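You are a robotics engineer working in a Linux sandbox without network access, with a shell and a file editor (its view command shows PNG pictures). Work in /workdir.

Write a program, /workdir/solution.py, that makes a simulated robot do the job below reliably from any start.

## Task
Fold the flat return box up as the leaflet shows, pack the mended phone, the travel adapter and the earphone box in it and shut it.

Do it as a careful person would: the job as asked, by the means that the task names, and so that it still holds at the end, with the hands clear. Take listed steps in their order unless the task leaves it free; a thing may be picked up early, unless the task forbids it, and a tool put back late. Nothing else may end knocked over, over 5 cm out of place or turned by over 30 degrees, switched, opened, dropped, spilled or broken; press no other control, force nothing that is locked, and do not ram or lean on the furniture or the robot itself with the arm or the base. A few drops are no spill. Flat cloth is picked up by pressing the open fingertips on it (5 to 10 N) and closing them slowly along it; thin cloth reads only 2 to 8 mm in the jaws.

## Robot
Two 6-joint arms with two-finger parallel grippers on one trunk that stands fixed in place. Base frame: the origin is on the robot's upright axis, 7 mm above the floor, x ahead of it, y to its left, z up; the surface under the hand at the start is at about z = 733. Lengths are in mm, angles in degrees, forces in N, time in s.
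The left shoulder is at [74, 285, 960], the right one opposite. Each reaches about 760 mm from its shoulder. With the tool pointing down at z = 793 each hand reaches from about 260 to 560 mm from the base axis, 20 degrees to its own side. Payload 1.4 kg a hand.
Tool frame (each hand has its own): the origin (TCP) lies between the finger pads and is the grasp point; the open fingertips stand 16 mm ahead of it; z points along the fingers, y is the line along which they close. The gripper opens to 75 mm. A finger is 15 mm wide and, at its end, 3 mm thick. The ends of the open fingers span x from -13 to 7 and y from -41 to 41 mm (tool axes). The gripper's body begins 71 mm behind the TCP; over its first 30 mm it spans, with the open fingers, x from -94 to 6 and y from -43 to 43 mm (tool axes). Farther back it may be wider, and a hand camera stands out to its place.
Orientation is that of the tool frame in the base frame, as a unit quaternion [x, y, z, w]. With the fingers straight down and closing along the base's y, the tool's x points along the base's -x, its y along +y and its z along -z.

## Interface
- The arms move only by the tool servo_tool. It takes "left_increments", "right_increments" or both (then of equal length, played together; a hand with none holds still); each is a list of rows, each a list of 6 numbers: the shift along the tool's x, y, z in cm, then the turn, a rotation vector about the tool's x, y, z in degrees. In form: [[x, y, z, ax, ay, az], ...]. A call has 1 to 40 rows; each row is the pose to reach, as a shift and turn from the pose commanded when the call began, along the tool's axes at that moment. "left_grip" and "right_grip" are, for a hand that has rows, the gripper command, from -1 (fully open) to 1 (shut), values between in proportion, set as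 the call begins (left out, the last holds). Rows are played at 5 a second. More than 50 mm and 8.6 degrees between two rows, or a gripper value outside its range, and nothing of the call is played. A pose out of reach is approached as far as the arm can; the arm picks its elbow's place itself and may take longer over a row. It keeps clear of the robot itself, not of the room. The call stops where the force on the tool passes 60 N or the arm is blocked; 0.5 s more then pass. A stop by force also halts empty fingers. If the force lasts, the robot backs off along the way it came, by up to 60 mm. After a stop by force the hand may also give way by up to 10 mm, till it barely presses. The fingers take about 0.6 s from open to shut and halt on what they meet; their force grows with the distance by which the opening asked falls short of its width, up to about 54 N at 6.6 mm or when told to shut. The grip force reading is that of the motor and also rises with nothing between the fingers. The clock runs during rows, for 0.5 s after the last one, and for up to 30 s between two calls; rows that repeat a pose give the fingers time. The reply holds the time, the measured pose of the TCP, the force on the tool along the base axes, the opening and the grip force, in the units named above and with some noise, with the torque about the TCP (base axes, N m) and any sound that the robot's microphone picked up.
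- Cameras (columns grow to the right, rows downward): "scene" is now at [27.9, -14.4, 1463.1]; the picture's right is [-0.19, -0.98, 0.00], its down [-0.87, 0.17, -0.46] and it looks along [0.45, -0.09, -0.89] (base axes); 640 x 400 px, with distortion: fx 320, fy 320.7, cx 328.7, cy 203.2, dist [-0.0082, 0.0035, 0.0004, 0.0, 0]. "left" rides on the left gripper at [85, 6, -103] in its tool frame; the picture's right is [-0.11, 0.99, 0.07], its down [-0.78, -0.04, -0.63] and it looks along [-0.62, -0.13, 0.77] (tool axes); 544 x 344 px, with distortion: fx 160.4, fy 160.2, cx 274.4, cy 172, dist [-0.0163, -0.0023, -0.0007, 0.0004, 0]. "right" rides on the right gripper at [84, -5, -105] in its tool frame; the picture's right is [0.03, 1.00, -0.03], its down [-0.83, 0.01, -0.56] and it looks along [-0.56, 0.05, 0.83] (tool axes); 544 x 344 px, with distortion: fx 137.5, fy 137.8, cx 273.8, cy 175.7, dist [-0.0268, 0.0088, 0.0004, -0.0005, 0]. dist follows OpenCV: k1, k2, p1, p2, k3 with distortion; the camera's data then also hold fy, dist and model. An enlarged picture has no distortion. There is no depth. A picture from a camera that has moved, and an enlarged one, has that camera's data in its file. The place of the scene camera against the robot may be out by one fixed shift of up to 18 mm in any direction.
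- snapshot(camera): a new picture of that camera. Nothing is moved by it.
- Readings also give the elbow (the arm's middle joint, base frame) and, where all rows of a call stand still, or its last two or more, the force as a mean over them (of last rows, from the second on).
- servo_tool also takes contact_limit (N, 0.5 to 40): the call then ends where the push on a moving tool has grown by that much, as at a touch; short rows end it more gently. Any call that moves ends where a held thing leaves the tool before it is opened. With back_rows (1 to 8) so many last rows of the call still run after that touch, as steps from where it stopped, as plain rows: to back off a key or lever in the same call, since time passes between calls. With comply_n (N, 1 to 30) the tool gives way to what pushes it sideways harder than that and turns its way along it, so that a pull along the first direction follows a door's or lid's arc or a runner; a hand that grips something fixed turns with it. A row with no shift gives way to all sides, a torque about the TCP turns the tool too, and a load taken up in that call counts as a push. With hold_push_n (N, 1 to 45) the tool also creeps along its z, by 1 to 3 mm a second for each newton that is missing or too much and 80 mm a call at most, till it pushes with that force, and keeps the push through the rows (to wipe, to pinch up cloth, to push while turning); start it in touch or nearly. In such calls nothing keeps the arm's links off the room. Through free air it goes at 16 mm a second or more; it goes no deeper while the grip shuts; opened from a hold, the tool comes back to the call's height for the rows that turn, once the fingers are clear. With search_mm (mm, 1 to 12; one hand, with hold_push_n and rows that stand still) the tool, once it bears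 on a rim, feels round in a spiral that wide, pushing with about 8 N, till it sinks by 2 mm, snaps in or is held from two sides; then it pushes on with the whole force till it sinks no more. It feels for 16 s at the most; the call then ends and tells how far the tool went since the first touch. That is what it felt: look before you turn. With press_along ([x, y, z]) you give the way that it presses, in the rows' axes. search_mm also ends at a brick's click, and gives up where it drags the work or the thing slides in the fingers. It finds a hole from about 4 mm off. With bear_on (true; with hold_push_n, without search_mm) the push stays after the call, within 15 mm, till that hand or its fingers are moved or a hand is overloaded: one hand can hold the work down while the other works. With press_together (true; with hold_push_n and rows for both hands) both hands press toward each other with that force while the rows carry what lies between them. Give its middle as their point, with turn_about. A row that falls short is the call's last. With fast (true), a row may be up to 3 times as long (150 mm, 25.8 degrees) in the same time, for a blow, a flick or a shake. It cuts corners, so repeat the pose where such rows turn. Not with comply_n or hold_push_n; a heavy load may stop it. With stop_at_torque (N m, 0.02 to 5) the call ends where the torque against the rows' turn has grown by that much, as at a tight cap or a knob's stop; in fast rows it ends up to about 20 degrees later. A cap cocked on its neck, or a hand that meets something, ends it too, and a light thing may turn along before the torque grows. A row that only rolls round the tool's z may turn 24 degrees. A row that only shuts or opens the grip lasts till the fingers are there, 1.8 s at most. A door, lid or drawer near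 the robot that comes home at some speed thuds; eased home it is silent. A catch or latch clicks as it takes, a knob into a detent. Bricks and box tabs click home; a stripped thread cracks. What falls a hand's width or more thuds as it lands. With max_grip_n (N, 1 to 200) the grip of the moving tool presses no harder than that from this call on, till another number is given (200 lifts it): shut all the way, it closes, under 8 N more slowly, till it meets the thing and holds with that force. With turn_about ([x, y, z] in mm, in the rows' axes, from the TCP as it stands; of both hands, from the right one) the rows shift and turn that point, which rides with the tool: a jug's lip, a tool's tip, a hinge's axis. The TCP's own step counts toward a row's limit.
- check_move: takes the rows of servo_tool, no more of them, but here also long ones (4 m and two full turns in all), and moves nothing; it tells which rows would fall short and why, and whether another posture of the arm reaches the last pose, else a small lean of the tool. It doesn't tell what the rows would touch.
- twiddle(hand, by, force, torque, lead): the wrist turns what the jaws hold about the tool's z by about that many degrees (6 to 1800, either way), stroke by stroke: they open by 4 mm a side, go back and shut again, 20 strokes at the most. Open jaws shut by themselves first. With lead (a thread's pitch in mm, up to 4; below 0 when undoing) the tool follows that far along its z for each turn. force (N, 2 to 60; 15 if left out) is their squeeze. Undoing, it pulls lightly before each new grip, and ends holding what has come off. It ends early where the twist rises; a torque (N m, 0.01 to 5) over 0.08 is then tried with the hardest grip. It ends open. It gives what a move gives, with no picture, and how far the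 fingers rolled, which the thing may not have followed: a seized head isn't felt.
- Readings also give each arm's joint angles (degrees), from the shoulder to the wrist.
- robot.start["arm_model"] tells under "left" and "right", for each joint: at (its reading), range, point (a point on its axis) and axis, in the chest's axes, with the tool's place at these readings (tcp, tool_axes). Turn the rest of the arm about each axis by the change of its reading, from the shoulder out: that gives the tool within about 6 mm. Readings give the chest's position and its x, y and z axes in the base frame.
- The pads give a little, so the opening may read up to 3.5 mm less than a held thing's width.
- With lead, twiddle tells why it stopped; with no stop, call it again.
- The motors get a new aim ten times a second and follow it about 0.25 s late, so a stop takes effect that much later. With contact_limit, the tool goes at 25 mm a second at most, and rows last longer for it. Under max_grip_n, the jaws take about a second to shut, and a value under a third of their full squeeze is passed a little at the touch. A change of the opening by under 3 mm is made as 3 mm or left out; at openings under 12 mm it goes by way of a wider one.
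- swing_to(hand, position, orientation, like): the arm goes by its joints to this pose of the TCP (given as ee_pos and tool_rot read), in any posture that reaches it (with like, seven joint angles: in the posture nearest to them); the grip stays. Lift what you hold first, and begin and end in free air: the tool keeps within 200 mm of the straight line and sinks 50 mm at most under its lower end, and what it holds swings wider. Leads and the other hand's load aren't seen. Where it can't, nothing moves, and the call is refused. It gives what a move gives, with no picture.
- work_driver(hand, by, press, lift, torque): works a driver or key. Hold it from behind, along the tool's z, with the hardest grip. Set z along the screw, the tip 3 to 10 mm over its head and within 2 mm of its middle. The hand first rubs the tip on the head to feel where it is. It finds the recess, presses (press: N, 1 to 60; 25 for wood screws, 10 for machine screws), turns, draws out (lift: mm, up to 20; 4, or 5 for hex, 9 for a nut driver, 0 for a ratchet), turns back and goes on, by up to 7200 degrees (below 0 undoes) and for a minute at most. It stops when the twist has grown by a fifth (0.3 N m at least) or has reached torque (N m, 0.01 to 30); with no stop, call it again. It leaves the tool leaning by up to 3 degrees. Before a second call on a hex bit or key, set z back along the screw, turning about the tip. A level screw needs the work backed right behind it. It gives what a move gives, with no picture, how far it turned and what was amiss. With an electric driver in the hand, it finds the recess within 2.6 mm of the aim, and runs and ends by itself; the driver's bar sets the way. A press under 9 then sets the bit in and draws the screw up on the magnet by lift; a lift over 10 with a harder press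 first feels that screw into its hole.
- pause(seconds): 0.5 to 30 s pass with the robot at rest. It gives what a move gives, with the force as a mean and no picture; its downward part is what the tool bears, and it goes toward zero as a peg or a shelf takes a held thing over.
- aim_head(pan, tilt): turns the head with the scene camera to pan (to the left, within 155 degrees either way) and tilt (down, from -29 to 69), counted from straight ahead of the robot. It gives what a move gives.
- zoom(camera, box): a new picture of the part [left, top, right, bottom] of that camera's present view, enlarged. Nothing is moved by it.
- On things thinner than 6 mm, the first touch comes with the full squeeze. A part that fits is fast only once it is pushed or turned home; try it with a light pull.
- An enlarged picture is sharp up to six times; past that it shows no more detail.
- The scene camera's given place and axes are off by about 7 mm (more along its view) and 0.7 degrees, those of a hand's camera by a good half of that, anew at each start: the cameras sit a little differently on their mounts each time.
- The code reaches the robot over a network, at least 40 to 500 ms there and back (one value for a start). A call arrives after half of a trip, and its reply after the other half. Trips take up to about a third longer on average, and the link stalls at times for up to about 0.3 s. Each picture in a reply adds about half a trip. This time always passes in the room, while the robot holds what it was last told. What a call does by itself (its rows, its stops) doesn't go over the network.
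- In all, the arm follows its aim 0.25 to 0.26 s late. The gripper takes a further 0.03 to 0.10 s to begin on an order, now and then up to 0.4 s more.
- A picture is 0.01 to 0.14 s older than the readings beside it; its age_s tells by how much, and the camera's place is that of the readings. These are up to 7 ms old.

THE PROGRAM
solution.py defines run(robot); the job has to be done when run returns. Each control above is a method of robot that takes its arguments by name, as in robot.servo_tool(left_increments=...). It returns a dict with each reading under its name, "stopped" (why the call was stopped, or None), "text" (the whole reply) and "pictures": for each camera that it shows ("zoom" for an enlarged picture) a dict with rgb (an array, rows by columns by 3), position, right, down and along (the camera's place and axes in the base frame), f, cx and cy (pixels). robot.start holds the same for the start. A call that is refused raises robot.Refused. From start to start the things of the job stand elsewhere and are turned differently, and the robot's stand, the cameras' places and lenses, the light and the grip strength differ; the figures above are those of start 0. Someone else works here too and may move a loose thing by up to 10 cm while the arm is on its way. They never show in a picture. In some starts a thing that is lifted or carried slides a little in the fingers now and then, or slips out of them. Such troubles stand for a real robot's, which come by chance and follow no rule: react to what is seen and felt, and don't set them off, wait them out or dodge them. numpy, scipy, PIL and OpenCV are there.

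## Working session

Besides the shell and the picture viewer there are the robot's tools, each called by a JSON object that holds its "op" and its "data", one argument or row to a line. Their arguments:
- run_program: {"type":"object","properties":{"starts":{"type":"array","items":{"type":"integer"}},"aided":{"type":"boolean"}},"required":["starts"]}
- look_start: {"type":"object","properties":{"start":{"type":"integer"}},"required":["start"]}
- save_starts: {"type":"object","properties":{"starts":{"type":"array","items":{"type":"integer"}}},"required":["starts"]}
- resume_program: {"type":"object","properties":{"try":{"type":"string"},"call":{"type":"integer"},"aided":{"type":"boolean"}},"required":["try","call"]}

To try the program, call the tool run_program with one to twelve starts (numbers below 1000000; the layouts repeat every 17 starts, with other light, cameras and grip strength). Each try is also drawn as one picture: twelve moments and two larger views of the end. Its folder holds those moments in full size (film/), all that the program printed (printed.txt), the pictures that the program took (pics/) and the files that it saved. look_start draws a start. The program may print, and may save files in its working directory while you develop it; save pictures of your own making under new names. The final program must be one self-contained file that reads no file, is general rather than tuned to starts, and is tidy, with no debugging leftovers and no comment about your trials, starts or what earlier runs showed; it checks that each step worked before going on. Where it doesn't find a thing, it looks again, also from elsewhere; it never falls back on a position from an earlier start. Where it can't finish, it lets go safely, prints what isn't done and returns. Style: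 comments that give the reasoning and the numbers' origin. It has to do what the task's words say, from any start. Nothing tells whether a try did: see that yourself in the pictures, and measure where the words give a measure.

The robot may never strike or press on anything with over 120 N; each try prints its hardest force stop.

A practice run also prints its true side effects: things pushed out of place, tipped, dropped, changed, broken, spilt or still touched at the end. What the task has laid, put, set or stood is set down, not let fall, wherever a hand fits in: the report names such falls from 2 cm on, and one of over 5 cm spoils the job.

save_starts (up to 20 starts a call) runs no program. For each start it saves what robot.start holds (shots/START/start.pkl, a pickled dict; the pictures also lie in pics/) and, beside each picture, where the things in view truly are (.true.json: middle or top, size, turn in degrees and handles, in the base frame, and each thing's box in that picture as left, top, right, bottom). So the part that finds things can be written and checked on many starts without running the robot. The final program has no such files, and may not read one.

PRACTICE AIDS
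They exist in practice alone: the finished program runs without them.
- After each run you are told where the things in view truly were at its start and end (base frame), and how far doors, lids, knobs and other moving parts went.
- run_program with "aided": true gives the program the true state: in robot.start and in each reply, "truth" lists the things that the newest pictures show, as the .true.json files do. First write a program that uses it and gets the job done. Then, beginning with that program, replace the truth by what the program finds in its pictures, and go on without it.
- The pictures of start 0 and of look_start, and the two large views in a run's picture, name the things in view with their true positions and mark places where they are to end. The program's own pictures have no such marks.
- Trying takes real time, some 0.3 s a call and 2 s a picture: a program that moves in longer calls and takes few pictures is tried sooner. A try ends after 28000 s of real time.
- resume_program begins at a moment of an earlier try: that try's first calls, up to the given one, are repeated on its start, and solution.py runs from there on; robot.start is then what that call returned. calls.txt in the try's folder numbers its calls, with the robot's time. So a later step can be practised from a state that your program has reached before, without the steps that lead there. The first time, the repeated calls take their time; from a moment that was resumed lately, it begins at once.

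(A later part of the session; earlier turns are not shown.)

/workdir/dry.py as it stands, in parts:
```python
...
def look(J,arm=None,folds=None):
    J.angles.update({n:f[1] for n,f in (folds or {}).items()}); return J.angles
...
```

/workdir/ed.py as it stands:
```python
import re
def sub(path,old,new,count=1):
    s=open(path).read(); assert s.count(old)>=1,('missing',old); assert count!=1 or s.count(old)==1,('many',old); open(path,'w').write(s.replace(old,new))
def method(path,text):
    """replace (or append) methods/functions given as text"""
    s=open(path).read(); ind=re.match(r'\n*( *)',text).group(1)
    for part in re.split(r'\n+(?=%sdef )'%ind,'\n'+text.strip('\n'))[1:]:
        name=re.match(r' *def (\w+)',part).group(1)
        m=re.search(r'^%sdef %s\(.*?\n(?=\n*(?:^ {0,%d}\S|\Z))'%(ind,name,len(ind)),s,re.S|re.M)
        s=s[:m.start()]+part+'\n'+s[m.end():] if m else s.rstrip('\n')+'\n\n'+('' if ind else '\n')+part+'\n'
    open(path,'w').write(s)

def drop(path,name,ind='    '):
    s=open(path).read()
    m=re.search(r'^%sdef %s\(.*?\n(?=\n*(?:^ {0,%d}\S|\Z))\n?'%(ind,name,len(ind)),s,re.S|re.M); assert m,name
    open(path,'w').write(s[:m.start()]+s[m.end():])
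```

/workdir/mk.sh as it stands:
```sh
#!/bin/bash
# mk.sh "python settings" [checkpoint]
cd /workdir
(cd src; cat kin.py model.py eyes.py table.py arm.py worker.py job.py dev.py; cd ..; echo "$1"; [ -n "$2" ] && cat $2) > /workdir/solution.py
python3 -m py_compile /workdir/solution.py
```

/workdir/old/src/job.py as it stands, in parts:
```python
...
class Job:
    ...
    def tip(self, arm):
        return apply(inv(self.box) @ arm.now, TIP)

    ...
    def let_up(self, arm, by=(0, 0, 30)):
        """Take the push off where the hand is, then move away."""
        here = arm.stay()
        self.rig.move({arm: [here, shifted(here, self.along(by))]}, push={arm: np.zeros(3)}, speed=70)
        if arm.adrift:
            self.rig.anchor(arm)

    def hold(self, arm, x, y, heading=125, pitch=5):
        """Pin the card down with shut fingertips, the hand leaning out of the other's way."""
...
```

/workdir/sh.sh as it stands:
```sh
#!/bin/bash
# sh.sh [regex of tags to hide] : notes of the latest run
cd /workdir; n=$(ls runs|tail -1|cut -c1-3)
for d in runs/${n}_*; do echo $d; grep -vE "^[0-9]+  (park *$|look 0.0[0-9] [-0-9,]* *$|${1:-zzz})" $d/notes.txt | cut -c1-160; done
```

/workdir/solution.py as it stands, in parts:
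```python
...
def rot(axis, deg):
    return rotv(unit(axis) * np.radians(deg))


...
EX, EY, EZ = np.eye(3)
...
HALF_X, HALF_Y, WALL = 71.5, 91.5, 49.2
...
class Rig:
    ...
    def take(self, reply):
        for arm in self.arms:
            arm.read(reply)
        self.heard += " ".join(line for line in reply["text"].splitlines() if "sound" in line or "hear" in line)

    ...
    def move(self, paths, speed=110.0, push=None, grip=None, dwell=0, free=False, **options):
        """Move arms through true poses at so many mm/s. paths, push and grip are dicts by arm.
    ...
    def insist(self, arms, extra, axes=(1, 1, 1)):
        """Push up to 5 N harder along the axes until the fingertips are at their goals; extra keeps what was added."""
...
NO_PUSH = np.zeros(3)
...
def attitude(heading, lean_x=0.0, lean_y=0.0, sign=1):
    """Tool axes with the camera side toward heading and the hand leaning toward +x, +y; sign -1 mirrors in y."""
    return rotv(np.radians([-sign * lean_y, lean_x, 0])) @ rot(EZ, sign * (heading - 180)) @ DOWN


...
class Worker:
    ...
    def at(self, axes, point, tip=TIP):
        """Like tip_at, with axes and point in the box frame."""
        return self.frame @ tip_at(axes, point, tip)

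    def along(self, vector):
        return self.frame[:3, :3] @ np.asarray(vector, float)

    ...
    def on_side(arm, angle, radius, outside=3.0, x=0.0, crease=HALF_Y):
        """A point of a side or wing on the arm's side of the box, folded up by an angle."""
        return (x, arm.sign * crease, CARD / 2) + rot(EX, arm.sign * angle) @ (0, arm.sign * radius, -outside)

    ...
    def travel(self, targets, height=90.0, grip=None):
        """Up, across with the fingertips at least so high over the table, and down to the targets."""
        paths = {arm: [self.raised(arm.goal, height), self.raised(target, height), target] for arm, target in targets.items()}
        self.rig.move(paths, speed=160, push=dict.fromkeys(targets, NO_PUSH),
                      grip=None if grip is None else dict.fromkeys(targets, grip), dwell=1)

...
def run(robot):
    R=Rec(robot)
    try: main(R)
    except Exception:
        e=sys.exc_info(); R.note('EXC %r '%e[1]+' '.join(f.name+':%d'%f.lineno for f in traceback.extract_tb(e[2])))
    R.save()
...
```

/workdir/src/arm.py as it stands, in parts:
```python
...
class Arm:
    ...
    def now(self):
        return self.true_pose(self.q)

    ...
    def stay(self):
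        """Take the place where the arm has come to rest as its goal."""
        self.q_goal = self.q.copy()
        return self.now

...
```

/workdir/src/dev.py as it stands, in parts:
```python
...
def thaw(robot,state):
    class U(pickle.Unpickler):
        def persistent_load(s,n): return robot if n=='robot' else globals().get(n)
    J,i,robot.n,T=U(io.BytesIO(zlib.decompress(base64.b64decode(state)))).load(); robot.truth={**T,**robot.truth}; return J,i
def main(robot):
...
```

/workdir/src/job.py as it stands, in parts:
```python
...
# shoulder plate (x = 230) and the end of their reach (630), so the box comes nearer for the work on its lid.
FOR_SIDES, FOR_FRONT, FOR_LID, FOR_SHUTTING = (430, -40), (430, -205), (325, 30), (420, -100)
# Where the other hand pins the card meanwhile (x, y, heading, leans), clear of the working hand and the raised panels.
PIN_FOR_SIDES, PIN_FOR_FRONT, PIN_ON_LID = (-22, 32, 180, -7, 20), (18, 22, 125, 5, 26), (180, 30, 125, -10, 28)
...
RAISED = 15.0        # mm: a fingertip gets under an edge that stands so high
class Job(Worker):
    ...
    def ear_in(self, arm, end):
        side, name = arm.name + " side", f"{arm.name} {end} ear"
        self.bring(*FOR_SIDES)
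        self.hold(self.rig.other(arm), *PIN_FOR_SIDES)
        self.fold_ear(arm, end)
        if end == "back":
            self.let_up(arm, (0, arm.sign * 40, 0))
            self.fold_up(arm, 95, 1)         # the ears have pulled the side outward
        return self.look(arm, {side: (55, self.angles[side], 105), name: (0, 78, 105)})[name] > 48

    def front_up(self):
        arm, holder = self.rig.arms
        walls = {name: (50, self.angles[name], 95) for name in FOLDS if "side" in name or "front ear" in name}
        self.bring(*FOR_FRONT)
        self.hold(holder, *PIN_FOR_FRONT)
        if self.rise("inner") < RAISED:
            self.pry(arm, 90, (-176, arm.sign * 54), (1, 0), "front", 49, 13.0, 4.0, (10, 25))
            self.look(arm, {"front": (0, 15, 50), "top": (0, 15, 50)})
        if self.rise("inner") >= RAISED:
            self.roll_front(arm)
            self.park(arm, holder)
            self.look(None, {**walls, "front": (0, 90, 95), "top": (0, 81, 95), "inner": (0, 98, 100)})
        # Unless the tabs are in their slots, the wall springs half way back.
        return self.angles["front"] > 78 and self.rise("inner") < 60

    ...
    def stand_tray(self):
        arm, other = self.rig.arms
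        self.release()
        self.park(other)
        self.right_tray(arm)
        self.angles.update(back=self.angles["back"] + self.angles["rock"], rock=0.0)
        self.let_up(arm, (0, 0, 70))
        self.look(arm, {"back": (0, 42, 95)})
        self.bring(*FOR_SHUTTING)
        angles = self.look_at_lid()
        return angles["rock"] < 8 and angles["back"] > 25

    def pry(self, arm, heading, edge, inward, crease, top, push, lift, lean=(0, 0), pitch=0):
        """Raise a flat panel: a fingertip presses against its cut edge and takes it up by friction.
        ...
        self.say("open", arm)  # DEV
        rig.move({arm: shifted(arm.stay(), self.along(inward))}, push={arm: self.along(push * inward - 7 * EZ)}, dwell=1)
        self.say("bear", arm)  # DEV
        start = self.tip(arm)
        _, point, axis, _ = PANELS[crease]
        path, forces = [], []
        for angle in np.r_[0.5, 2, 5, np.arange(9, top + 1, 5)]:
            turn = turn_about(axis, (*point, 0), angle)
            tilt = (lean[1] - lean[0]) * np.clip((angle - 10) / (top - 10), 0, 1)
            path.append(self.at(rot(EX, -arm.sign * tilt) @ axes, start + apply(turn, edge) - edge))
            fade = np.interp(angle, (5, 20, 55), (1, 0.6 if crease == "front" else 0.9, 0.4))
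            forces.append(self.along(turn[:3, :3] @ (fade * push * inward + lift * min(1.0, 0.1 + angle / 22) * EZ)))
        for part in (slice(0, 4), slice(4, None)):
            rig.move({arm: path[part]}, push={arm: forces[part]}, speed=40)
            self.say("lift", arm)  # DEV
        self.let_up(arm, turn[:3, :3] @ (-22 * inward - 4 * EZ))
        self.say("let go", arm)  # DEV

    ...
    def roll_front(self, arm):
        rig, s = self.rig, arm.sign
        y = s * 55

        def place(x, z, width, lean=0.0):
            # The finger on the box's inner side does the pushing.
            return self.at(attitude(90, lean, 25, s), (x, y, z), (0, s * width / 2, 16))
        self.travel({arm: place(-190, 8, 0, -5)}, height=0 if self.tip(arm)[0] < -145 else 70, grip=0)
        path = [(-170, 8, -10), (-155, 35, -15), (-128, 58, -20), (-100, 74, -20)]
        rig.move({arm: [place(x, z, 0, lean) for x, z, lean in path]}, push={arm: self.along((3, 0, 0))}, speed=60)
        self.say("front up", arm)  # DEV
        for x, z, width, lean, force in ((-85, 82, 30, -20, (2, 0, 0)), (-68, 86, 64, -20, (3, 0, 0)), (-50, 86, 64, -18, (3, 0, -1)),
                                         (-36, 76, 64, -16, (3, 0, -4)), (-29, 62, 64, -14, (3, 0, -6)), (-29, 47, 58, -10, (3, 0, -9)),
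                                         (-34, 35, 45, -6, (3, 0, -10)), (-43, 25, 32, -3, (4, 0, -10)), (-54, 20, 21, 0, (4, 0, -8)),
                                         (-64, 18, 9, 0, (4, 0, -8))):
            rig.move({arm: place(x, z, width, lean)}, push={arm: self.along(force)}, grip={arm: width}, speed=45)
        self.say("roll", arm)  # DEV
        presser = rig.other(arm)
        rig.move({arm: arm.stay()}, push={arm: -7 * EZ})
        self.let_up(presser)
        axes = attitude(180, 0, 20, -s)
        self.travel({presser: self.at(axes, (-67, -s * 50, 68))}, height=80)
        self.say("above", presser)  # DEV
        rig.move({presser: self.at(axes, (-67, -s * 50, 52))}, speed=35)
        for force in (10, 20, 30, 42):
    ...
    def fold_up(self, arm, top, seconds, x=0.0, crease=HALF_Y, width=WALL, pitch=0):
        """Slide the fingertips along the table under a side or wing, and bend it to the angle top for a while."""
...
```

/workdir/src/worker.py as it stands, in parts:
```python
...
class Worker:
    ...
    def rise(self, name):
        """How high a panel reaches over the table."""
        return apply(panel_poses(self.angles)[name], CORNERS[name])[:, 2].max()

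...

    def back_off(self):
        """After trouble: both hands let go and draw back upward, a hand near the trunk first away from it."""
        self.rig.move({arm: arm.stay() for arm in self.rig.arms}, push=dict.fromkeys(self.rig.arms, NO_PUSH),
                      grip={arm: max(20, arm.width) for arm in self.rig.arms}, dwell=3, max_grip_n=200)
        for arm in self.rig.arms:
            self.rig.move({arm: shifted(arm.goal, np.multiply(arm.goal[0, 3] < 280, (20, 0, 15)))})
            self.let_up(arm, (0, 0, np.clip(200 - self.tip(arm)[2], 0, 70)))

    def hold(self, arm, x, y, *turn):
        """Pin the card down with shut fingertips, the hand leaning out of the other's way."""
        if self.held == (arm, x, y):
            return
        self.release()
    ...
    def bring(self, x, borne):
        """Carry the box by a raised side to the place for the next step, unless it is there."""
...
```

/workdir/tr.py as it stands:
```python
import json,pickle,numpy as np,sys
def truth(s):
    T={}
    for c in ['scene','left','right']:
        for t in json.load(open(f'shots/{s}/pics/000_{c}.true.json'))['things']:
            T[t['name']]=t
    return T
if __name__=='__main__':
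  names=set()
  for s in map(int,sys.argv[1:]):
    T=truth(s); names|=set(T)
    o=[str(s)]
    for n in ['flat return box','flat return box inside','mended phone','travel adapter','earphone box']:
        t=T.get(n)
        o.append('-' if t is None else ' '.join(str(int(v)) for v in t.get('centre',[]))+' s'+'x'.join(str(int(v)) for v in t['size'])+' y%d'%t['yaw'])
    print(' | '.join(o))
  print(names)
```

```bash
cd /workdir && ./sh.sh "hold|open|bear"
```

```text
runs/056_start21
125  # 1 side_up 428,-13,0
135  lift l -18,144,3 F 0,15,0 w13 ls=6 
136  lift l -14,79,37 F 0,-2,-1 w14 ls=14 
137  let go l -17,95,50 F 2,-1,-1 w14 
140  folded l 2,67,21 F -2,4,8 ls=139 lfe=-10 lbe=-10 
141  free l -1,148,36 F 2,0,-1 ls=83 lfe=-0 lbe=-0 
143  look 0.01 1,1,0 ls 84/83
143  # 2 side_up 428,-14,0
154  lift r -16,-142,5 F 0,-15,-2 w13 rs=3 
155  lift r -17,-133,33 F 0,-8,0 w13 rs=32 
156  let go r -19,-149,43 F 1,1,0 w14 rs=12 
159  folded r -4,-91,3 F -2,-7,4 rs=89 
160  free r -2,-148,34 F 0,0,-1 rs=51 
162  look 0.01 1,0,0 rs 51/51
162 AGAIN side_up it did not hold
165  folded r -4,-92,2 F -1,-6,4 rs=89 
166  free r -4,-147,33 F 0,1,-1 rs=53 
168  look 0.01 1,0,0 rs 53/53
168 AGAIN side_up it did not hold
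171  folded r -5,-92,3 F -1,-6,3 rs=89 
172  free r -2,-147,36 F 0,0,-1 rs=54 
174  look 0.01 1,0,0 rs 54/54
174 AGAIN side_up it did not hold
174 GAVE UP 2 folding the right side up
177  end 
```

```bash
cd /workdir && cat > /tmp/e.py <<'E'
from ed import *
P='src/job.py'
method(P,'''    def fold_up(self, arm, top, seconds, x=0.0, crease=HALF_Y, width=WALL, pitch=0):
        """Slide the fingertips along the table under a side or wing, and bend it to the angle top for a while."""
        s, extra = arm.sign, {arm: NO_PUSH}

        def place(angle, radius=0.7):
            axes = attitude(180, pitch, np.clip(65 - 0.3 * angle, 20, 35), s)
            return self.at(axes, self.on_side(arm, angle, radius * width, 3, x, crease))
        self.travel({arm: place(6, 1.3)}, height=0, grip=0)
        # Angle, part of the width, N toward the crease, N round it.
        for steps in ([(2, 1.15, 0, -3), (3, 0.88, 3, -3), (25, 0.8, 2.5, 3.5), (45, 0.75, 1, 5), (70, 0.7, 0, 5)],
                      [(a, 0.67, (a - 90) / 40, a * width / 930) for a in np.linspace(90, top, 4)]):
            forces = [extra[arm] + self.along(rot(EX, s * a) @ (0, -s * inward, turning)) for a, _, inward, turning in steps]
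            self.rig.move({arm: [place(a, r) for a, r, _, _ in steps]}, push={arm: forces}, speed=45)
            self.say("up", arm)  # DEV
            self.rig.insist([arm], extra)
        self.rig.take(self.robot.pause(seconds=seconds))
        self.say("folded", arm)  # DEV
        self.rig.move({arm: [place(0.8 * top), place(0.55 * top), place(50, 0.8), place(35, 1.35)]}, push={arm: NO_PUSH}, speed=70)
        self.say("free", arm)  # DEV
''')
E
cat > b.sh <<'E'
#!/bin/bash
# b.sh settings [ck] : apply /tmp/e.py if present, then build; a failure leaves an empty program
cd /workdir; ( if [ -f /tmp/e.py ]; then PYTHONPATH=. python3 /tmp/e.py && mv /tmp/e.py /tmp/e_done.py; fi ) && ./mk.sh "$@" && echo built || echo "def run(robot): raise SystemError" > solution.py
E
chmod +x b.sh; ./b.sh "LAST=12" runs/056_start21/ck_02_143.txt
```

```text
built
```

{"op": "resume_program", "data": {
  "try": "056_start21",
  "call": 143,
  "aided": true
}}

```text
start 21: the program ran to its end; ended at 324 s after 24 calls; force stops 0; side effects: pb box is still touched; picture: runs/057_start21/film.png
truly, at the start (base frame, mm): flat return box middle [418.0, -38.0, 739.0], turned -88.0 degrees; mended phone middle [517.0, 209.0, 746.0], turned -16.0 degrees; flat return box inside top [419.0, -38.0, 741.0], turned -88.0 degrees; travel adapter middle [469.0, -274.0, 749.0], turned 77.0 degrees; earphone box middle [380.0, -263.0, 748.0], turned -22.0 degrees; flat return box left front ear middle [316.0, 74.0, 739.0], turned to -0.0 degrees (shut 90.0, open 0.0); flat return box inner wall middle [266.0, -43.0, 739.0], turned to -0.0 degrees (shut 90.0, open 0.0); flat return box wall top middle [294.0, -42.0, 739.0], turned to -0.0 degrees (shut 90.0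, open 0.0); flat return box front wall middle [322.0, -41.0, 739.0], turned to -0.0 degrees (shut 90.0, open 0.0); flat return box left side middle [414.0, 78.0, 739.0], turned to 0.0 degrees (shut 90.0, open 0.0); flat return box right front ear middle [324.0, -157.0, 739.0], turned to -0.0 degrees (shut 90.0, open 0.0); flat return box right side middle [422.0, -154.0, 739.0], turned to 0.0 degrees (shut 90.0, open 0.0); flat return box left back ear middle [509.0, 81.0, 739.0], turned to 0.0 degrees (shut 90.0, open 0.0); blue charging lead middle [332.0, 285.0, 740.0]; narrow blue plug middle [436.0, 229.0, 742.0], turned -77.0 degrees; flat return box back wall middle [514.0, -35.0, 739.0], turned to -0.0 degrees (shut 90.0, open 0.0)
truly, at the end (base frame, mm): flat return box middle [439.0, -8.0, 739.0], turned -90.0 degrees; mended phone middle [517.0, 209.0, 746.0], turned -16.0 degrees; flat return box inside top [441.0, -8.0, 741.0], turned -90.0 degrees; travel adapter middle [469.0, -274.0, 749.0], turned 77.0 degrees; earphone box middle [380.0, -263.0, 748.0], turned -22.0 degrees; flat return box right side middle [439.0, -103.0, 764.0], turned to 81.7 degrees (shut 90.0, open 0.0); flat return box front wall middle [343.0, -8.0, 739.0], turned to 0.0 degrees (shut 90.0, open 0.0); flat return box left side middle [439.0, 86.0, 764.0], turned to 82.9 degrees (shut 90.0, open 0.0); flat return box wall top middle [315.0, -8.0, 739.0], turned to -0.0 degrees (shut 90.0, open 0.0); flat return box left front ear middle [341.0, 86.0, 764.0], turned to -0.3 degrees (shut 90.0, open 0.0); flat return box right front ear middle [342.0, -104.0, 763.0], turned to -0.9 degrees (shut 90.0, open 0.0); flat return box right back ear middle [535.0, -103.0, 763.0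], turned to -0.9 degrees (shut 90.0, open 0.0); flat return box back wall middle [535.0, -8.0, 739.0], turned to 0.0 degrees (shut 90.0, open 0.0); flat return box inner wall middle [287.0, -8.0, 739.0], turned to -0.0 degrees (shut 90.0, open 0.0); flat return box left back ear middle [535.0, 87.0, 764.0], turned to -0.4 degrees (shut 90.0, open 0.0); flat return box right lid wing middle [630.0, -113.0, 739.0], turned to 0.0 degrees (shut 90.0, open 0.0)
truly, parts that move: flat return box left front ear turns from 90 (shut) to 0 (open) degrees: -0 at the start, -10.2 to -0 on the way, -0.3 at the end; flat return box inner wall turns from 90 (shut) to 0 (open) degrees: -0 at the start, -0 to -0 on the way, -0 at the end; flat return box wall top turns from 90 (shut) to 0 (open) degrees: -0 at the start, -0 to -0 on the way, -0 at the end; flat return box front wall turns from 90 (shut) to 0 (open) degrees: -0 at the start, -0 to 0.1 on the way, 0 at the end; flat return box left side turns from 90 (shut) to 0 (open) degrees: 0 at the start, 0 to 139.4 on the way, 82.9 at the end; flat return box right front ear turns from 90 (shut) to 0 (open) degrees: -0 at the start, -5.7 to -0 on the way, -0.9 at the end; flat return box right side turns from 90 (shut) to 0 (open) degrees: 0 at the start, 0 to 137.3 on the way, 81.7 at the end; flat return box left back ear turns from 90 (shut) to 0 (open) degrees: 0 at the start, -10.2 to 0 on the way, -0.4 at the end
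```

```bash
cd /workdir && ./sh.sh "hold|open|bear"
```

```text
runs/057_start21
143  # 2 side_up 428,-14,0
154  lift r -17,-142,5 F 1,-15,0 w13 rs=3 
155  lift r -17,-135,31 F 0,-10,1 w13 rs=37 
156  let go r -21,-150,42 F 1,0,0 w14 rs=14 
158  up r -1,-107,37 F 0,-4,-1 rs=67 
161  up r -1,-74,19 F -2,-6,9 rs=136 
164  folded r -1,-74,19 F -1,-8,5 rfe=-6 rbe=-6 
165  free r -4,-148,33 F 0,1,0 rs=82 rfe=-1 rbe=-1 
167  look 0.01 1,0,0 rs 81/82
167  # 3 ear_in 429,-14,0
167 EXC AttributeError("'Table' object has no attribute 'z'") run:1613 main:1608 persist:1481 ear_in:1080 bring:1017 station:508
```

```bash
cd /workdir && cat > /tmp/e.py <<'E'
from ed import *
P='src/job.py'
sub(P,'[(a, 0.67, (a - 90) / 40, a * width / 930) for','[(a, 0.75, (a - 90) / 50, a * width / 800) for')
sub(P,'(70, 0.7, 0, 5)],','(70, 0.75, 0, 5)],')
sub('src/dev.py',"robot.truth={**T,**robot.truth};","robot.truth={**T,**robot.truth}; J.table.z=J.box[2,3];")
E
./b.sh "LAST=12" runs/057_start21/ck_03_167.txt
```

```text
built
```

{"op": "resume_program", "data": {
  "try": "057_start21",
  "call": 167,
  "aided": true
}}

```text
start 21: the program ran to its end; ended at 569 s after 111 calls; force stops 0; side effects: none; picture: runs/058_start21/film.png
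truly, at the start (base frame, mm): flat return box middle [418.0, -38.0, 739.0], turned -88.0 degrees; mended phone middle [517.0, 209.0, 746.0], turned -16.0 degrees; flat return box inside top [419.0, -38.0, 741.0], turned -88.0 degrees; travel adapter middle [469.0, -274.0, 749.0], turned 77.0 degrees; earphone box middle [380.0, -263.0, 748.0], turned -22.0 degrees; flat return box left front ear middle [316.0, 74.0, 739.0], turned to -0.0 degrees (shut 90.0, open 0.0); flat return box inner wall middle [266.0, -43.0, 739.0], turned to -0.0 degrees (shut 90.0, open 0.0); flat return box wall top middle [294.0, -42.0, 739.0], turned to -0.0 degrees (shut 90.0, open 0.0); flat return box front wall middle [322.0, -41.0, 739.0], turned to -0.0 degrees (shut 90.0, open 0.0); flat return box left side middle [414.0, 78.0, 739.0], turned to 0.0 degrees (shut 90.0, open 0.0); flat return box right front ear middle [324.0, -157.0, 739.0], turned to -0.0 degrees (shut 90.0, open 0.0); flat return box right side middle [422.0, -154.0, 739.0], turned to 0.0 degrees (shut 90.0, open 0.0); flat return box left back ear middle [509.0, 81.0, 739.0], turned to 0.0 degrees (shut 90.0, open 0.0); blue charging lead middle [332.0, 285.0, 740.0]; narrow blue plug middle [436.0, 229.0, 742.0], turned -77.0 degrees; flat return box back wall middle [514.0, -35.0, 739.0], turned to -0.0 degrees (shut 90.0, open 0.0)
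truly, at the end (base frame, mm): flat return box middle [464.0, 37.0, 740.0], turned -61.0 degrees; mended phone middle [490.0, 239.0, 746.0], turned -8.0 degrees; flat return box inside top [465.0, 38.0, 741.0], turned -61.0 degrees; travel adapter middle [469.0, -274.0, 749.0], turned 77.0 degrees; earphone box middle [380.0, -263.0, 748.0], turned -22.0 degrees; blue charging lead middle [322.0, 291.0, 740.0]; green charging lead middle [353.0, 463.0, 740.0]; narrow green plug middle [426.0, 401.0, 742.0], turned -122.0 degrees; wide blue plug middle [431.0, 330.0, 742.0], turned -86.0 degrees; narrow blue plug middle [416.0, 238.0, 742.0], turned -72.0 degrees; wide green plug middle [474.0, 462.0, 742.0], turned -86.0 degrees; flat return box left side middle [415.0, 126.0, 763.0], turned to 67.3 degrees (shut 90.0, open 0.0); flat return box left front ear middle [358.0, 66.0, 773.0], turned to 67.9 degrees (shut 90.0, open 0.0); flat return box left back ear middle [492.0, 139.0, 773.0], turned to 78.7 degrees (shut 90.0, open 0.0); flat return box right front ear middle [431.0, -68.0, 772.0], turned to 67.6 degrees (shut 90.0, open 0.0); flat return box inner wall middle [351.0, -24.0, 791.0], turned to 6.2 degrees (shut 90.0, open 0.0)
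truly, parts that move: flat return box left front ear turns from 90 (shut) to 0 (open) degrees: -0 at the start, -0.3 to 119.2 on the way, 67.9 at the end; flat return box inner wall turns from 90 (shut) to 0 (open) degrees: -0 at the start, -0.5 to 13.9 on the way, 6.2 at the end; flat return box wall top turns from 90 (shut) to 0 (open) degrees: -0 at the start, -0.5 to 57 on the way, 29 at the end; flat return box front wall turns from 90 (shut) to 0 (open) degrees: -0 at the start, -0 to 66.3 on the way, 29.2 at the end; flat return box left side turns from 90 (shut) to 0 (open) degrees: 0 at the start, 0 to 92 on the way, 67.3 at the end; flat return box right front ear turns from 90 (shut) to 0 (open) degrees: -0 at the start, -5.7 to 123.4 on the way, 67.6 at the end; flat return box right side turns from 90 (shut) to 0 (open) degrees: 0 at the start, 0 to 137.3 on the way, 64.3 at the end; flat return box left back ear turns from 90 (shut) to 0 (open) degrees: 0 at the start, -0.4 to 137.4 on the way, 78.7 at the end
```

```bash
cd /workdir && ./sh.sh "hold|open|bear"
```

```text
runs/058_start21
167  # 3 ear_in 429,-14,0
169  ear r -59,-63,38 F -2,-1,1 rs=88 rfe=123 
171  ear free r -109,-87,29 F -1,1,-1 rs=82 rfe=71 
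173  look 0.01 2,1,0 rs 81/82 rfe 71/71
173  # 4 ear_in 429,-15,0
175  ear r 61,-65,35 F 3,0,0 rs=92 rbe=137 
177  ear free r 105,-90,31 F -1,1,1 rs=82 rbe=79 
180  up r -1,-92,45 F 0,-2,-1 rs=92 
183  up r 1,-98,33 F -1,-2,1 rs=84 
186  folded r 0,-93,34 F 0,-2,0 rs=92 
187  free r -3,-150,36 F -1,0,-1 rs=82 
189  look 0.01 2,-1,0 rs 82/82 rbe 80/79
189  # 5 ear_in 429,-17,0
196  ear l -57,61,37 F -3,1,0 ls=89 lfe=119 
198  ear free l -108,87,28 F 1,-2,0 ls=83 lfe=69 
200  look 0.01 2,1,0 ls 82/83 lfe 62/69
200  # 6 ear_in 429,-15,0
202  ear l 59,63,33 F 4,-1,0 ls=92 lbe=137 
204  ear free l 105,90,29 F -1,0,1 ls=84 lbe=80 
207  up l 2,91,48 F -1,0,-1 ls=92 
210  up l -1,94,37 F 0,0,0 ls=67 
211  folded l 0,94,37 F -1,0,0 
212  free l -3,147,35 F 2,-1,0 
214  look 0.01 1,0,0 ls 67/67 lbe 81/80
214  # 7 front_up 429,-15,0
225  lift l -179,53,21 F -12,1,0 w13 front=3 top=7 inner=7 
226  lift l -97,42,97 F 0,0,-2 w14 top=-0 inner=-0 
227  let go l -112,40,110 F 1,-1,0 w14 
229  look 0.01 1,1,-1 front 0/1 top 2/-0
229 AGAIN front_up it did not hold
235  lift l -179,54,19 F -13,1,1 w13 top=7 inner=7 
236  lift l -95,46,96 F 0,0,-1 w14 top=-0 inner=-0 
237  let go l -112,45,109 F 2,-1,-1 w14 
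239  look 0.01 1,1,0 front 0/1 top 1/-0
239 AGAIN front_up it did not hold
245  lift l -179,51,18 F -15,2,1 w13 top=7 inner=7 
246  lift l -95,46,96 F 0,0,-1 w14 top=28 
247  let go l -111,46,107 F 1,0,1 w14 
249  look 0.01 0,1,0 front 0/2 top 37/28
251  front up l -97,54,72 F -4,0,0 front=42 top=57 inner=14 rs=78 rfe=74 
261  roll l -87,64,8 F -4,0,7 w34 front=52 top=33 inner=3 lfe=71 rs=70 
264  above r -68,-52,68 F 0,0,1 
266  press r -69,-65,27 F 0,1,1 
267  press r -67,-83,7 F 1,0,3 rs=59 rfe=66 
268  press r -66,-86,3 F 3,2,16 
269  press r -69,-88,0 F 3,2,26 
270  pressed r -66,-88,30 F 0,0,-2 
273  off l -92,63,75 F 1,0,-1 w40 front=39 inner=8 lfe=69 rs=64 rfe=60 BOX 4,-5,-3 
275  park front=29 top=29 rfe=68 BOX 20,45,30 phone@121,164,8 y-37 t0 
276 LOOK! 0.59 -36,-9,-22 ls 50/67 lfe 72/68 rs 90/64 rfe 76/68 front 49/29 top 69/29 inner 95/6
277 LOOK! 0.02 0,2,-1 ls 70/67 lfe 65/68 rs 64/64 rfe 65/68 front 23/29 top 45/29 inner 41/6
277 AGAIN front_up it did not hold
277 GAVE UP 7 rolling the front wall over
278  end 
```

```bash
cd /workdir && cat > /tmp/e.py <<'E'
from ed import *
P='src/job.py'
sub(P,'''        if end == "back":
            self.let_up(arm, (0, arm.sign * 40, 0))
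            self.fold_up(arm, 95, 1)         # the ears have pulled the side outward
''','')
sub(P,'''        self.bring(*FOR_FRONT)
        self.hold(holder, *PIN_FOR_FRONT)
        if self.rise("inner") < RAISED:
            self.pry(arm, 90, (-176, arm.sign * 54), (1, 0), "front", 49, 13.0, 4.0, (10, 25))
            self.look(arm, {"front": (0, 15, 50), "top": (0, 15, 50)})
        if self.rise("inner") >= RAISED:
''','''        self.bring(*FOR_FRONT)
        if self.rise("inner") < RAISED:
            # At its side: pressed at the far edge, the three panels would buckle and slip off the finger.
            self.hold(holder, *PIN_FOR_SIDES)
            self.pry(arm, 180, (-111, 92.8), (0, -1), "front", 44, 14.0, 5.0, (0, 14))
            self.look(arm, {"front": (0, 15, 50)})
        if self.rise("inner") >= RAISED:
            self.hold(holder, *PIN_FOR_FRONT)
''')
sub(P,'tilt = (lean[1] - lean[0]) * np.clip((angle - 10) / (top - 10), 0, 1)','tilt = np.interp(angle, (2, 14), (0, lean[1] - lean[0]))')
sub(P,'fade = np.interp(angle, (5, 20, 55), (1, 0.6 if crease == "front" else 0.9, 0.4))','fade = 1 if crease == "front" else np.interp(angle, (5, 20, 55), (1, 0.9, 0.4))')
sub(P,'(430, -205)','(430, -135)')
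sub(P,'''        self.travel({arm: place(-190, 8, 0, -5)}, height=0 if self.tip(arm)[0] < -145 else 70, grip=0)
        path = [(-170, 8, -10), (-155, 35, -15), (-128, 58, -20), (-100, 74, -20)]
        rig.move({arm: [place(x, z, 0, lean) for x, z, lean in path]}, push={arm: self.along((3, 0, 0))}, speed=60)
        self.say("front up", arm)  # DEV
''','''        self.travel({arm: place(-190, 6, 0, -5)}, height=self.rise("inner") + 25, grip=0)
        for path in ([(-172, 4, -10, 3), (-155, 28, -16, 3), (-125, 42, -20, 3), (-95, 44, -20, 6), (-76, 42, -20, 10)],
                     [(-95, 50, -20, 2), (-112, 70, -20, 0), (-100, 74, -20, 3)]):
            rig.move({arm: [place(x, z, 0, lean) for x, z, lean, _ in path]}, push={arm: [self.along(p[3] * EX) for p in path]}, speed=60, dwell=12)
            self.say("front up", arm)  # DEV
''')
sub(P,'''grip={arm: width}, speed=45)
        self.say("roll", arm)  # DEV''','''grip={arm: width}, speed=45)
            self.say("roll", arm)  # DEV''')
sub(P,'''        self.let_up(arm, (0, 0, 70))
        self.say("off", arm)''','''        self.let_up(arm, (0, 0, 115 - self.tip(arm)[2]))
        self.say("off", arm)''')
E
./b.sh "LAST=7; TRIES=1" runs/057_start21/ck_03_167.txt
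```

```text
built
```

{"op": "resume_program", "data": {
  "try": "057_start21",
  "call": 167,
  "aided": true
}}

```text
start 21: the program ran to its end; ended at 438 s after 41 calls; force stops 0; side effects: pb box is still touched; picture: runs/059_start21/film.png
truly, at the start (base frame, mm): flat return box middle [418.0, -38.0, 739.0], turned -88.0 degrees; mended phone middle [517.0, 209.0, 746.0], turned -16.0 degrees; flat return box inside top [419.0, -38.0, 741.0], turned -88.0 degrees; travel adapter middle [469.0, -274.0, 749.0], turned 77.0 degrees; earphone box middle [380.0, -263.0, 748.0], turned -22.0 degrees; flat return box left front ear middle [316.0, 74.0, 739.0], turned to -0.0 degrees (shut 90.0, open 0.0); flat return box inner wall middle [266.0, -43.0, 739.0], turned to -0.0 degrees (shut 90.0, open 0.0); flat return box wall top middle [294.0, -42.0, 739.0], turned to -0.0 degrees (shut 90.0, open 0.0); flat return box front wall middle [322.0, -41.0, 739.0], turned to -0.0 degrees (shut 90.0, open 0.0); flat return box left side middle [414.0, 78.0, 739.0], turned to 0.0 degrees (shut 90.0, open 0.0); flat return box right front ear middle [324.0, -157.0, 739.0], turned to -0.0 degrees (shut 90.0, open 0.0); flat return box right side middle [422.0, -154.0, 739.0], turned to 0.0 degrees (shut 90.0, open 0.0); flat return box left back ear middle [509.0, 81.0, 739.0], turned to 0.0 degrees (shut 90.0, open 0.0); blue charging lead middle [332.0, 285.0, 740.0]; narrow blue plug middle [436.0, 229.0, 742.0], turned -77.0 degrees; flat return box back wall middle [514.0, -35.0, 739.0], turned to -0.0 degrees (shut 90.0, open 0.0)
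truly, at the end (base frame, mm): flat return box middle [439.0, -8.0, 739.0], turned -90.0 degrees; mended phone middle [517.0, 209.0, 746.0], turned -16.0 degrees; flat return box inside top [441.0, -8.0, 741.0], turned -90.0 degrees; travel adapter middle [469.0, -274.0, 749.0], turned 77.0 degrees; earphone box middle [380.0, -263.0, 748.0], turned -22.0 degrees; flat return box right front ear middle [362.0, -76.0, 767.0], turned to 71.3 degrees (shut 90.0, open 0.0); flat return box right side middle [439.0, -103.0, 764.0], turned to 82.1 degrees (shut 90.0, open 0.0); flat return box front wall middle [343.0, -8.0, 739.0], turned to 0.0 degrees (shut 90.0, open 0.0); flat return box wall top middle [315.0, -8.0, 739.0], turned to 0.0 degrees (shut 90.0, open 0.0); flat return box right back ear middle [512.0, -76.0, 767.0], turned to 79.9 degrees (shut 90.0, open 0.0); flat return box left front ear middle [360.0, 59.0, 767.0], turned to 69.7 degrees (shut 90.0, open 0.0); flat return box left side middle [439.0, 86.0, 764.0], turned to 83.5 degrees (shut 90.0, open 0.0); flat return box back wall middle [535.0, -8.0, 739.0], turned to 0.0 degrees (shut 90.0, open 0.0); flat return box inner wall middle [287.0, -8.0, 739.0], turned to 0.0 degrees (shut 90.0, open 0.0); flat return box left back ear middle [512.0, 60.0, 767.0], turned to 79.1 degrees (shut 90.0, open 0.0); flat return box lid middle [626.0, -8.0, 739.0], turned to -0.0 degrees (shut 90.0, open 0.0)
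truly, parts that move: flat return box left front ear turns from 90 (shut) to 0 (open) degrees: -0 at the start, -0.3 to 120.6 on the way, 69.7 at the end; flat return box inner wall turns from 90 (shut) to 0 (open) degrees: -0 at the start, -0 to -0 on the way, 0 at the end; flat return box wall top turns from 90 (shut) to 0 (open) degrees: -0 at the start, -0 to -0 on the way, 0 at the end; flat return box front wall turns from 90 (shut) to 0 (open) degrees: -0 at the start, -0 to -0 on the way, 0 at the end; flat return box left side turns from 90 (shut) to 0 (open) degrees: 0 at the start, 0 to 92 on the way, 83.5 at the end; flat return box right front ear turns from 90 (shut) to 0 (open) degrees: -0 at the start, -0.9 to 123.3 on the way, 71.3 at the end; flat return box right side turns from 90 (shut) to 0 (open) degrees: 0 at the start, 0 to 91.3 on the way, 82.1 at the end; flat return box left back ear turns from 90 (shut) to 0 (open) degrees: 0 at the start, -0.4 to 136.6 on the way, 79.1 at the end
```

```bash
cd /workdir && ./sh.sh "hold|ear "
```

```text
runs/059_start21
167  # 3 ear_in 429,-14,0
173  look 0.01 2,1,0 rs 81/82 rfe 71/71
173  # 4 ear_in 429,-15,0
179  look 0.01 2,0,0 rs 81/82 rbe 82/80
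179  # 5 ear_in 429,-16,0
190  look 0.01 1,1,0 ls 82/83 lfe 64/70
190  # 6 ear_in 429,-14,0
196  look 0.01 1,0,0 ls 83/84 lbe 81/79
196  # 7 front_up 428,-15,0
200  open l -117,89,4 F -4,5,9 w14 ls=92 lfe=85 
201  bear l -119,72,5 F -6,15,8 w14 
202  lift l -95,-7,48 F 3,-1,-1 w14 ls=84 lfe=70 
203  lift l -65,-13,87 F 0,-1,0 w14 
204 STOP None ['row 1 (row 1: the arm would meet the other arm; short by 29.0 mm and 6.0 degrees)']
204 AT front_up:1092 pry:1175 let_up:981 move:747 play:716
207 STOP None ['row 1 (row 1: the arm would meet the other arm; short by 8.0 mm and 2.0 degrees)']
207 AGAIN front_up a move was cut short: out of reach
207 GAVE UP 7 rolling the front wall over
208 STOP None ['row 2 (row 2: the arm would meet the other arm; short by 17.0 mm and 1.0 degrees)']
208 EXC Failed('a move was cut short: out of reach') run:1613 main:1610 release:987 let_up:981 move:747 play:716
```

```bash
cd /workdir && cat dry.py | cut -c1-220; sed -n 1,14p geo.py | cut -c1-200
```

```text
"""dry run of solution.py (needs STATE): reach margins and arm-arm clearance per step"""
import sys,pickle
from scipy.spatial import cKDTree
exec(open('/workdir/solution.py').read()); DRY=True
def boxpts(x0,x1,y0,y1,z0,z1,d=12):
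    g=np.stack(np.meshgrid(*[np.linspace(a,b,max(2,int(abs(b-a)/d)+1)) for a,b in((x0,x1),(y0,y1),(z0,z1))]),-1).reshape(-1,3); return g
def cyl(a,b,r):
    u=unit(b-a); v=unit(np.cross(u,[.3,.5,.8])); w=np.cross(u,v); th=np.linspace(0,6.28,14)
    return np.vstack([a+(b-a)*s+rr*(np.outer(np.cos(th),v)+np.outer(np.sin(th),w)) for s in np.linspace(0,1,int(np.linalg.norm(b-a)/14)+2) for rr in ((r,r/2) if s in(0,1) else (r,))])
def handpts(w):
    P=[]
    for z in np.arange(16,-73,-8.):
        x=np.interp(-z,[-16,0,15,30,42],[-8,-28,-46,-66,-95]); th=np.interp(-z,[-16,0,15,30,42,70],[2.5,6,11,18,27,30])
        for s in(1,-1): P.append(boxpts(x,6,s*w/2,s*(w/2+th),z,z))
    P+=[boxpts(-95,6,-46,46,-60,-80),cyl(np.array([-44,0,-75.]),np.array([-44,0,-195.]),30),boxpts(-98,-74,-16,16,-80,-110),boxpts(-15,75,-6,6,-119,-131),boxpts(73,104,-16,16,-105,-140)]
    return np.vstack(P)
def cloud(a,q,true=True):
    e=a.errors*true
    t,p,ax=a.kin.chain(q+e[:6]); p=p+e[6:9]; T=a.true_pose(q,e); c=apply(T,(-44,0,-165))
    return apply(T,handpts(a.width)),np.vstack([cyl(c,c+100*ax[4],45),cyl(p[3]-45*ax[3],p[3]+45*ax[3],45),cyl(p[2],p[3],55),cyl(p[3],c+70*ax[4],40)])
TRACK=[]; import os; MODES=eval(os.environ.get('M','(1,0)'))
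def boxcloud(B,angles,skip=('floor',)):
    out=[]
    for n,T in panel_poses(angles).items():
        if n in skip: continue
        o=np.array(PANELS[n][3],np.float32); g=boxpts(o[:,0].min(),o[:,0].max(),o[:,1].min(),o[:,1].max(),1.5,1.5,4)[::2]
        out.append(apply(B@T,g[[cv2.pointPolygonTest(o,(float(p[0]),float(p[1])),True)>-.5 for p in g]]))
    return np.vstack(out)
class Fake:
    truth={}; seen=set(); Refused=KeyError
    def __init__(s,n):
        import glob,json
        s.start=pickle.load(open(f'/workdir/shots/{n}/start.pkl','rb')); s.T={t['name']:t for f in glob.glob(f'/workdir/shots/{n}/pics/*.true.json') for t in json.load(open(f))['things']}
    def note(s,*a): pass
    def __getattr__(s,n): return lambda **k:None
stat=[99,99,None,99,99,99]; JOB=[]; _i=Job.__init__
def init(J,*a): _i(J,*a); JOB.append(J)
Job.__init__=init; CL={}
_aim=Arm.aim
def aim(a,q,push): _aim(a,q,push); return q,a.q_aim.copy()
def play(G,aims,grips=None,**o):
    for a,w in (grips or {}).items(): a.width=w if o.get('max_grip_n',200)==200 else 3 if o['max_grip_n']==20 else ITEM.size[1]
    n=max(map(len,aims.values()),default=0)
    for i in range(n):
        for a,r in aims.items():
            a.q,a.q_aim=r[min(i,len(r)-1)]; m=a.margin(a.q)
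            if m<stat[0]: stat[0]=m; stat[2]=(a.name,np.round(a.q).tolist())
        if (n-1-i)%3: continue
        TRACK.append([None]+[(a.q.copy(),a.width) for a in G.arms])
        J=JOB[0]; key=(J.box.tobytes(),str(J.angles))
        if key not in CL: CL[key]=cKDTree(boxcloud(J.box,J.angles))
        for a in G.arms:
            P=np.vstack(cloud(a,a.q)); P=P[np.linalg.norm(P-apply(a.now,TIP),axis=1)>65]; stat[5]=min(stat[5],CL[key].query(P,distance_upper_bound=60)[0].min())
        for true in MODES:
            A,B=[cloud(a,a.q if true else a.q_aim,true) for a in G.arms]
            stat[1]=min(stat[1],cKDTree(A[0]).query(B[0],distance_upper_bound=60)[0].min())
            stat[3]=min(stat[3],cKDTree(np.vstack(A)).query(B[1],distance_upper_bound=60)[0].min(),cKDTree(B[0]).query(A[1],distance_upper_bound=60)[0].min())
            P=np.vstack(A+B); stat[4]=min(stat[4],np.hypot(np.maximum(P[:,0]-145,0),np.maximum(abs(P[:,2]-885)-15,0)).min())
    return True
Arm.aim=aim; Rig.play=play; Arm.learn_friction=lambda *a:0; Rig.settle=lambda *a,**k:0; Rig.take=lambda *a:0
LIM=float(os.environ.get('LIM',16)); OFF=np.array(eval(os.environ.get('OFF','0,0')))
def say(J,tag,a=None):
    x=['margin %.0f %s'%(stat[0],stat[2])]*int(stat[0]<5)+['%s %.0f'%(n,stat[i]) for n,i,k in(('hands',1,0),('wrists',3,0),('plate',4,0),('box',5,14)) if stat[i]+k<LIM]
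    if x: print(' ',STEP,tag,*x)
    stat[:]=99,99,None,99,99,99
Worker.say=say
class S:
    def __init__(s,J): s.J=J
    def find_item(s,it,z,w):
        global ITEM; ITEM=it; t=s.J.robot.T[TN.get(it.name,it.name)]; return 2,flat_pose(*t['centre'][:2],z,t['yaw'])
def look(J,arm=None,folds=None):
    J.angles.update({n:f[1] for n,f in (folds or {}).items()}); return J.angles
def find_blank(J):
    J.park(*J.rig.arms)
    if J.table: return
    b=J.robot.T['flat return box']; J.box=flat_pose(*b['centre'],b['yaw']+90); J.table=T=Table.__new__(Table); T.top=T.taken=PLAN[...,0]*0
    T.station=lambda x,b,yaw=0:flat_pose(*(np.array([max(x,float(os.environ.get('EDGE',0))-b),-10.])+OFF),J.box[2,3],yaw); T.room=lambda p:40
def calibrate(J,poses):
    for arm in J.rig.arms:
        k=0
        for point,*turn in poses:
            target=tip_at(attitude(*turn, arm.sign), J.box[:3, 3] + np.multiply(point, (1, arm.sign, 1)))
            if J.can_reach(arm,target): J.rig.move({arm:target},speed=160); k+=1; J.say('cal%d'%k)
        if k<len(poses): print('  poses',k,len(poses))
        J.park(arm)
Worker.look=look; Worker.find_blank=find_blank; Worker.calibrate=calibrate; Worker.zoom=Worker.hand_sight=lambda J,*a:S(J); Job.packed=lambda *a:(True,None)
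_s=Arm.solve
def solve(a,t,near=None):
    global LASTP; q=_s(a,t,near); LASTP=(a.name,np.round(t[:3,3]),q if q is None else np.round(q)); return q
Arm.solve=solve
if __name__=='__main__':
    which=eval(sys.argv[1])
    for n in sys.argv[2:]:
        print('layout',n); JOB.clear(); J=Job(Fake(n))
        try:
            for STEP,(what,f,*a) in enumerate(J.steps()):
                if STEP in which: f(*a)
                elif STEP==0: J.find_blank(); J.box=J.table.station(420,-100); stat[:]=99,99,None,99,99,99
                elif STEP in(1,2): J.angles[a[0].name+' side']=90
                elif STEP in(3,4,5,6): J.angles[f'{a[0].name} {a[1]} ear']=85
                elif STEP==7: J.angles.update(front=90,top=81,inner=98)
                elif STEP==12: J.angles.update(dict.fromkeys(FOLDS,88),back=42,lid=0,flap=53,rock=0)
        except Failed as e: print(STEP,e,[f.name+':%d'%f.lineno for f in traceback.extract_tb(sys.exc_info()[2])][1:-1],LASTP)
from tr import *
from collections import defaultdict
D=defaultdict(lambda:defaultdict(list))
for s in range(17):
    T=truth(s); b=T['flat return box']; c=np.array(b['centre']); a=np.radians(b['yaw']+90)
    Rm=np.array([[np.cos(a),-np.sin(a),0],[np.sin(a),np.cos(a),0],[0,0,1]])
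    for n,t in T.items():
        if 'return box' in n:
            for k in ['centre','pivot','top']:
                if k in t: D[n][k].append((np.array(t[k])-c)@Rm)
            if 'handles' in t: D[n]['h'].append((np.array(t['handles'][0])-c)@Rm)
            if 'axis' in t: D[n]['axis'].append((np.array(t['axis']))@Rm)
for n in sorted(D):
    print(n[15:],{k:np.mean(v,0).round(1).tolist() for k,v in D[n].items()})
```

```bash
cd /workdir && cat > /tmp/e.py <<'E'
from ed import *
P='src/job.py'
sub(P,'(-111, 92.8), (0, -1), "front", 44, 14.0, 5.0, (0, 14))','(-107, 92.8), (0, -1), "front", 44, 14.0, 5.0, (0, 14), pitch=-27)')
method('src/worker.py','''    def back_off(self):
        """After trouble: both hands let go and draw back upward. One that is too near the trunk or the other for that goes aside."""
        arms = self.rig.arms
        with suppress(Failed):
            self.rig.move({arm: arm.stay() for arm in arms}, push=dict.fromkeys(arms, NO_PUSH),
                          grip={arm: max(20, arm.width) for arm in arms}, dwell=3, max_grip_n=200)
        for aside, arm in product((0, 30, 60), arms):
            lack = 125 - self.tip(arm)[2]
            if lack > 15 or arm.adrift:
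                with suppress(Failed):
                    self.let_up(arm, (aside * (arm.now[0, 3] < 330), aside * arm.sign, np.clip(lack, 0, 125 - 3 * (aside % 60))))
''')
E
./b.sh "LAST=7; TRIES=1" runs/059_start21/ck_07_196.txt; python3 dry.py "[7]" 4; OFF=-12,-25 python3 dry.py "[7]" 4;  OFF=-12,25 python3 dry.py "[7]" 4
```

```text
built
layout 4
  7 open plate 4
  7 hold plate 11
  7 above wrists 14
layout 4
  7 open plate 0
  7 lift plate 14
  7 hold plate 0
  7 front up plate 15
  7 above wrists 14
layout 4
  7 open plate 0
  7 hold plate 0
  7 front up plate 15
  7 above wrists 14
```

{"op": "resume_program", "data": {
  "try": "059_start21",
  "call": 196,
  "aided": true
}}

```text
start 21: the program ran to its end; ended at 447 s after 18 calls; force stops 0; side effects: none; picture: runs/060_start21/film.png
truly, at the start (base frame, mm): flat return box middle [418.0, -38.0, 739.0], turned -88.0 degrees; mended phone middle [517.0, 209.0, 746.0], turned -16.0 degrees; flat return box inside top [419.0, -38.0, 741.0], turned -88.0 degrees; travel adapter middle [469.0, -274.0, 749.0], turned 77.0 degrees; earphone box middle [380.0, -263.0, 748.0], turned -22.0 degrees; flat return box left front ear middle [316.0, 74.0, 739.0], turned to -0.0 degrees (shut 90.0, open 0.0); flat return box inner wall middle [266.0, -43.0, 739.0], turned to -0.0 degrees (shut 90.0, open 0.0); flat return box wall top middle [294.0, -42.0, 739.0], turned to -0.0 degrees (shut 90.0, open 0.0); flat return box front wall middle [322.0, -41.0, 739.0], turned to -0.0 degrees (shut 90.0, open 0.0); flat return box left side middle [414.0, 78.0, 739.0], turned to 0.0 degrees (shut 90.0, open 0.0); flat return box right front ear middle [324.0, -157.0, 739.0], turned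 to -0.0 degrees (shut 90.0, open 0.0); flat return box right side middle [422.0, -154.0, 739.0], turned to 0.0 degrees (shut 90.0, open 0.0); flat return box left back ear middle [509.0, 81.0, 739.0], turned to 0.0 degrees (shut 90.0, open 0.0); blue charging lead middle [332.0, 285.0, 740.0]; narrow blue plug middle [436.0, 229.0, 742.0], turned -77.0 degrees; flat return box back wall middle [514.0, -35.0, 739.0], turned to -0.0 degrees (shut 90.0, open 0.0)
truly, at the end (base frame, mm): flat return box middle [429.0, -9.0, 739.0], turned -87.0 degrees; mended phone middle [517.0, 209.0, 746.0], turned -16.0 degrees; flat return box inside top [430.0, -9.0, 741.0], turned -87.0 degrees; travel adapter middle [469.0, -274.0, 749.0], turned 77.0 degrees; earphone box middle [380.0, -263.0, 748.0], turned -22.0 degrees; blue charging lead middle [332.0, 285.0, 740.0]; green charging lead middle [353.0, 463.0, 740.0]; narrow green plug middle [426.0, 401.0, 742.0], turned -122.0 degrees; wide blue plug middle [431.0, 330.0, 742.0], turned -89.0 degrees; wide green plug middle [474.0, 462.0, 742.0], turned -86.0 degrees; narrow blue plug middle [436.0, 229.0, 742.0], turned -77.0 degrees; flat return box right front ear middle [348.0, -86.0, 768.0], turned to 57.0 degrees (shut 90.0, open 0.0); flat return box right side middle [433.0, -106.0, 763.0], turned to 78.1 degrees (shut 90.0, open 0.0); flat return box left front ear middle [347.0, 54.0, 767.0], turned to 69.4 degrees (shut 90.0, open 0.0); flat return box left side middle [424.0, 85.0, 764.0], turned to 83.2 degrees (shut 90.0, open 0.0); charger switch middle [601.0, 519.0, 801.0], slid to 0.0 (shut 0.0, open 14.0)
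truly, parts that move: flat return box left front ear turns from 90 (shut) to 0 (open) degrees: -0 at the start, -0.3 to 120.6 on the way, 69.4 at the end; flat return box inner wall turns from 90 (shut) to 0 (open) degrees: -0 at the start, -0 to -0 on the way, 0 at the end; flat return box wall top turns from 90 (shut) to 0 (open) degrees: -0 at the start, -0 to 0.1 on the way, 0.1 at the end; flat return box front wall turns from 90 (shut) to 0 (open) degrees: -0 at the start, -0 to 0.5 on the way, 0.4 at the end; flat return box left side turns from 90 (shut) to 0 (open) degrees: 0 at the start, 0 to 92 on the way, 83.2 at the end; flat return box right front ear turns from 90 (shut) to 0 (open) degrees: -0 at the start, -0.9 to 123.3 on the way, 57 at the end; flat return box right side turns from 90 (shut) to 0 (open) degrees: 0 at the start, 0 to 91.3 on the way, 78.1 at the end; flat return box left back ear turns from 90 (shut) to 0 (open) degrees: 0 at the start, -0.4 to 136.6 on the way, 78.8 at the end
```

```bash
cd /workdir && ./sh.sh "hold|ear "
```

```text
runs/060_start21
196  # 7 front_up 428,-15,0
200  open l -114,104,7 F -3,8,13 w13 
201  bear l -117,100,7 F -1,14,7 w13 
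202  lift l -94,28,57 F 1,-1,1 w14 lfe=76 BOX -2,0,3 
203  lift l -58,5,116 F 0,-1,0 w14 lfe=70 BOX -2,0,3 
204 STOP None ['row 1 (row 1: the arm would meet the other arm; short by 27.0 mm and 5.0 degrees)']
204 AT front_up:1096 pry:1179 let_up:981 move:747 play:716
206 STOP None ['row 1 (row 1: the arm would meet the other arm; short by 15.0 mm and 3.0 degrees)']
207 STOP None ['row 6 (row 6: the arm would meet the other arm; short by 14.0 mm and 0.0 degrees)']
212 AGAIN front_up a move was cut short: out of reach
212 GAVE UP 7 rolling the front wall over
213  park rs=78 rfe=57 BOX -11,0,3 
214  end BOX -11,0,3 
```

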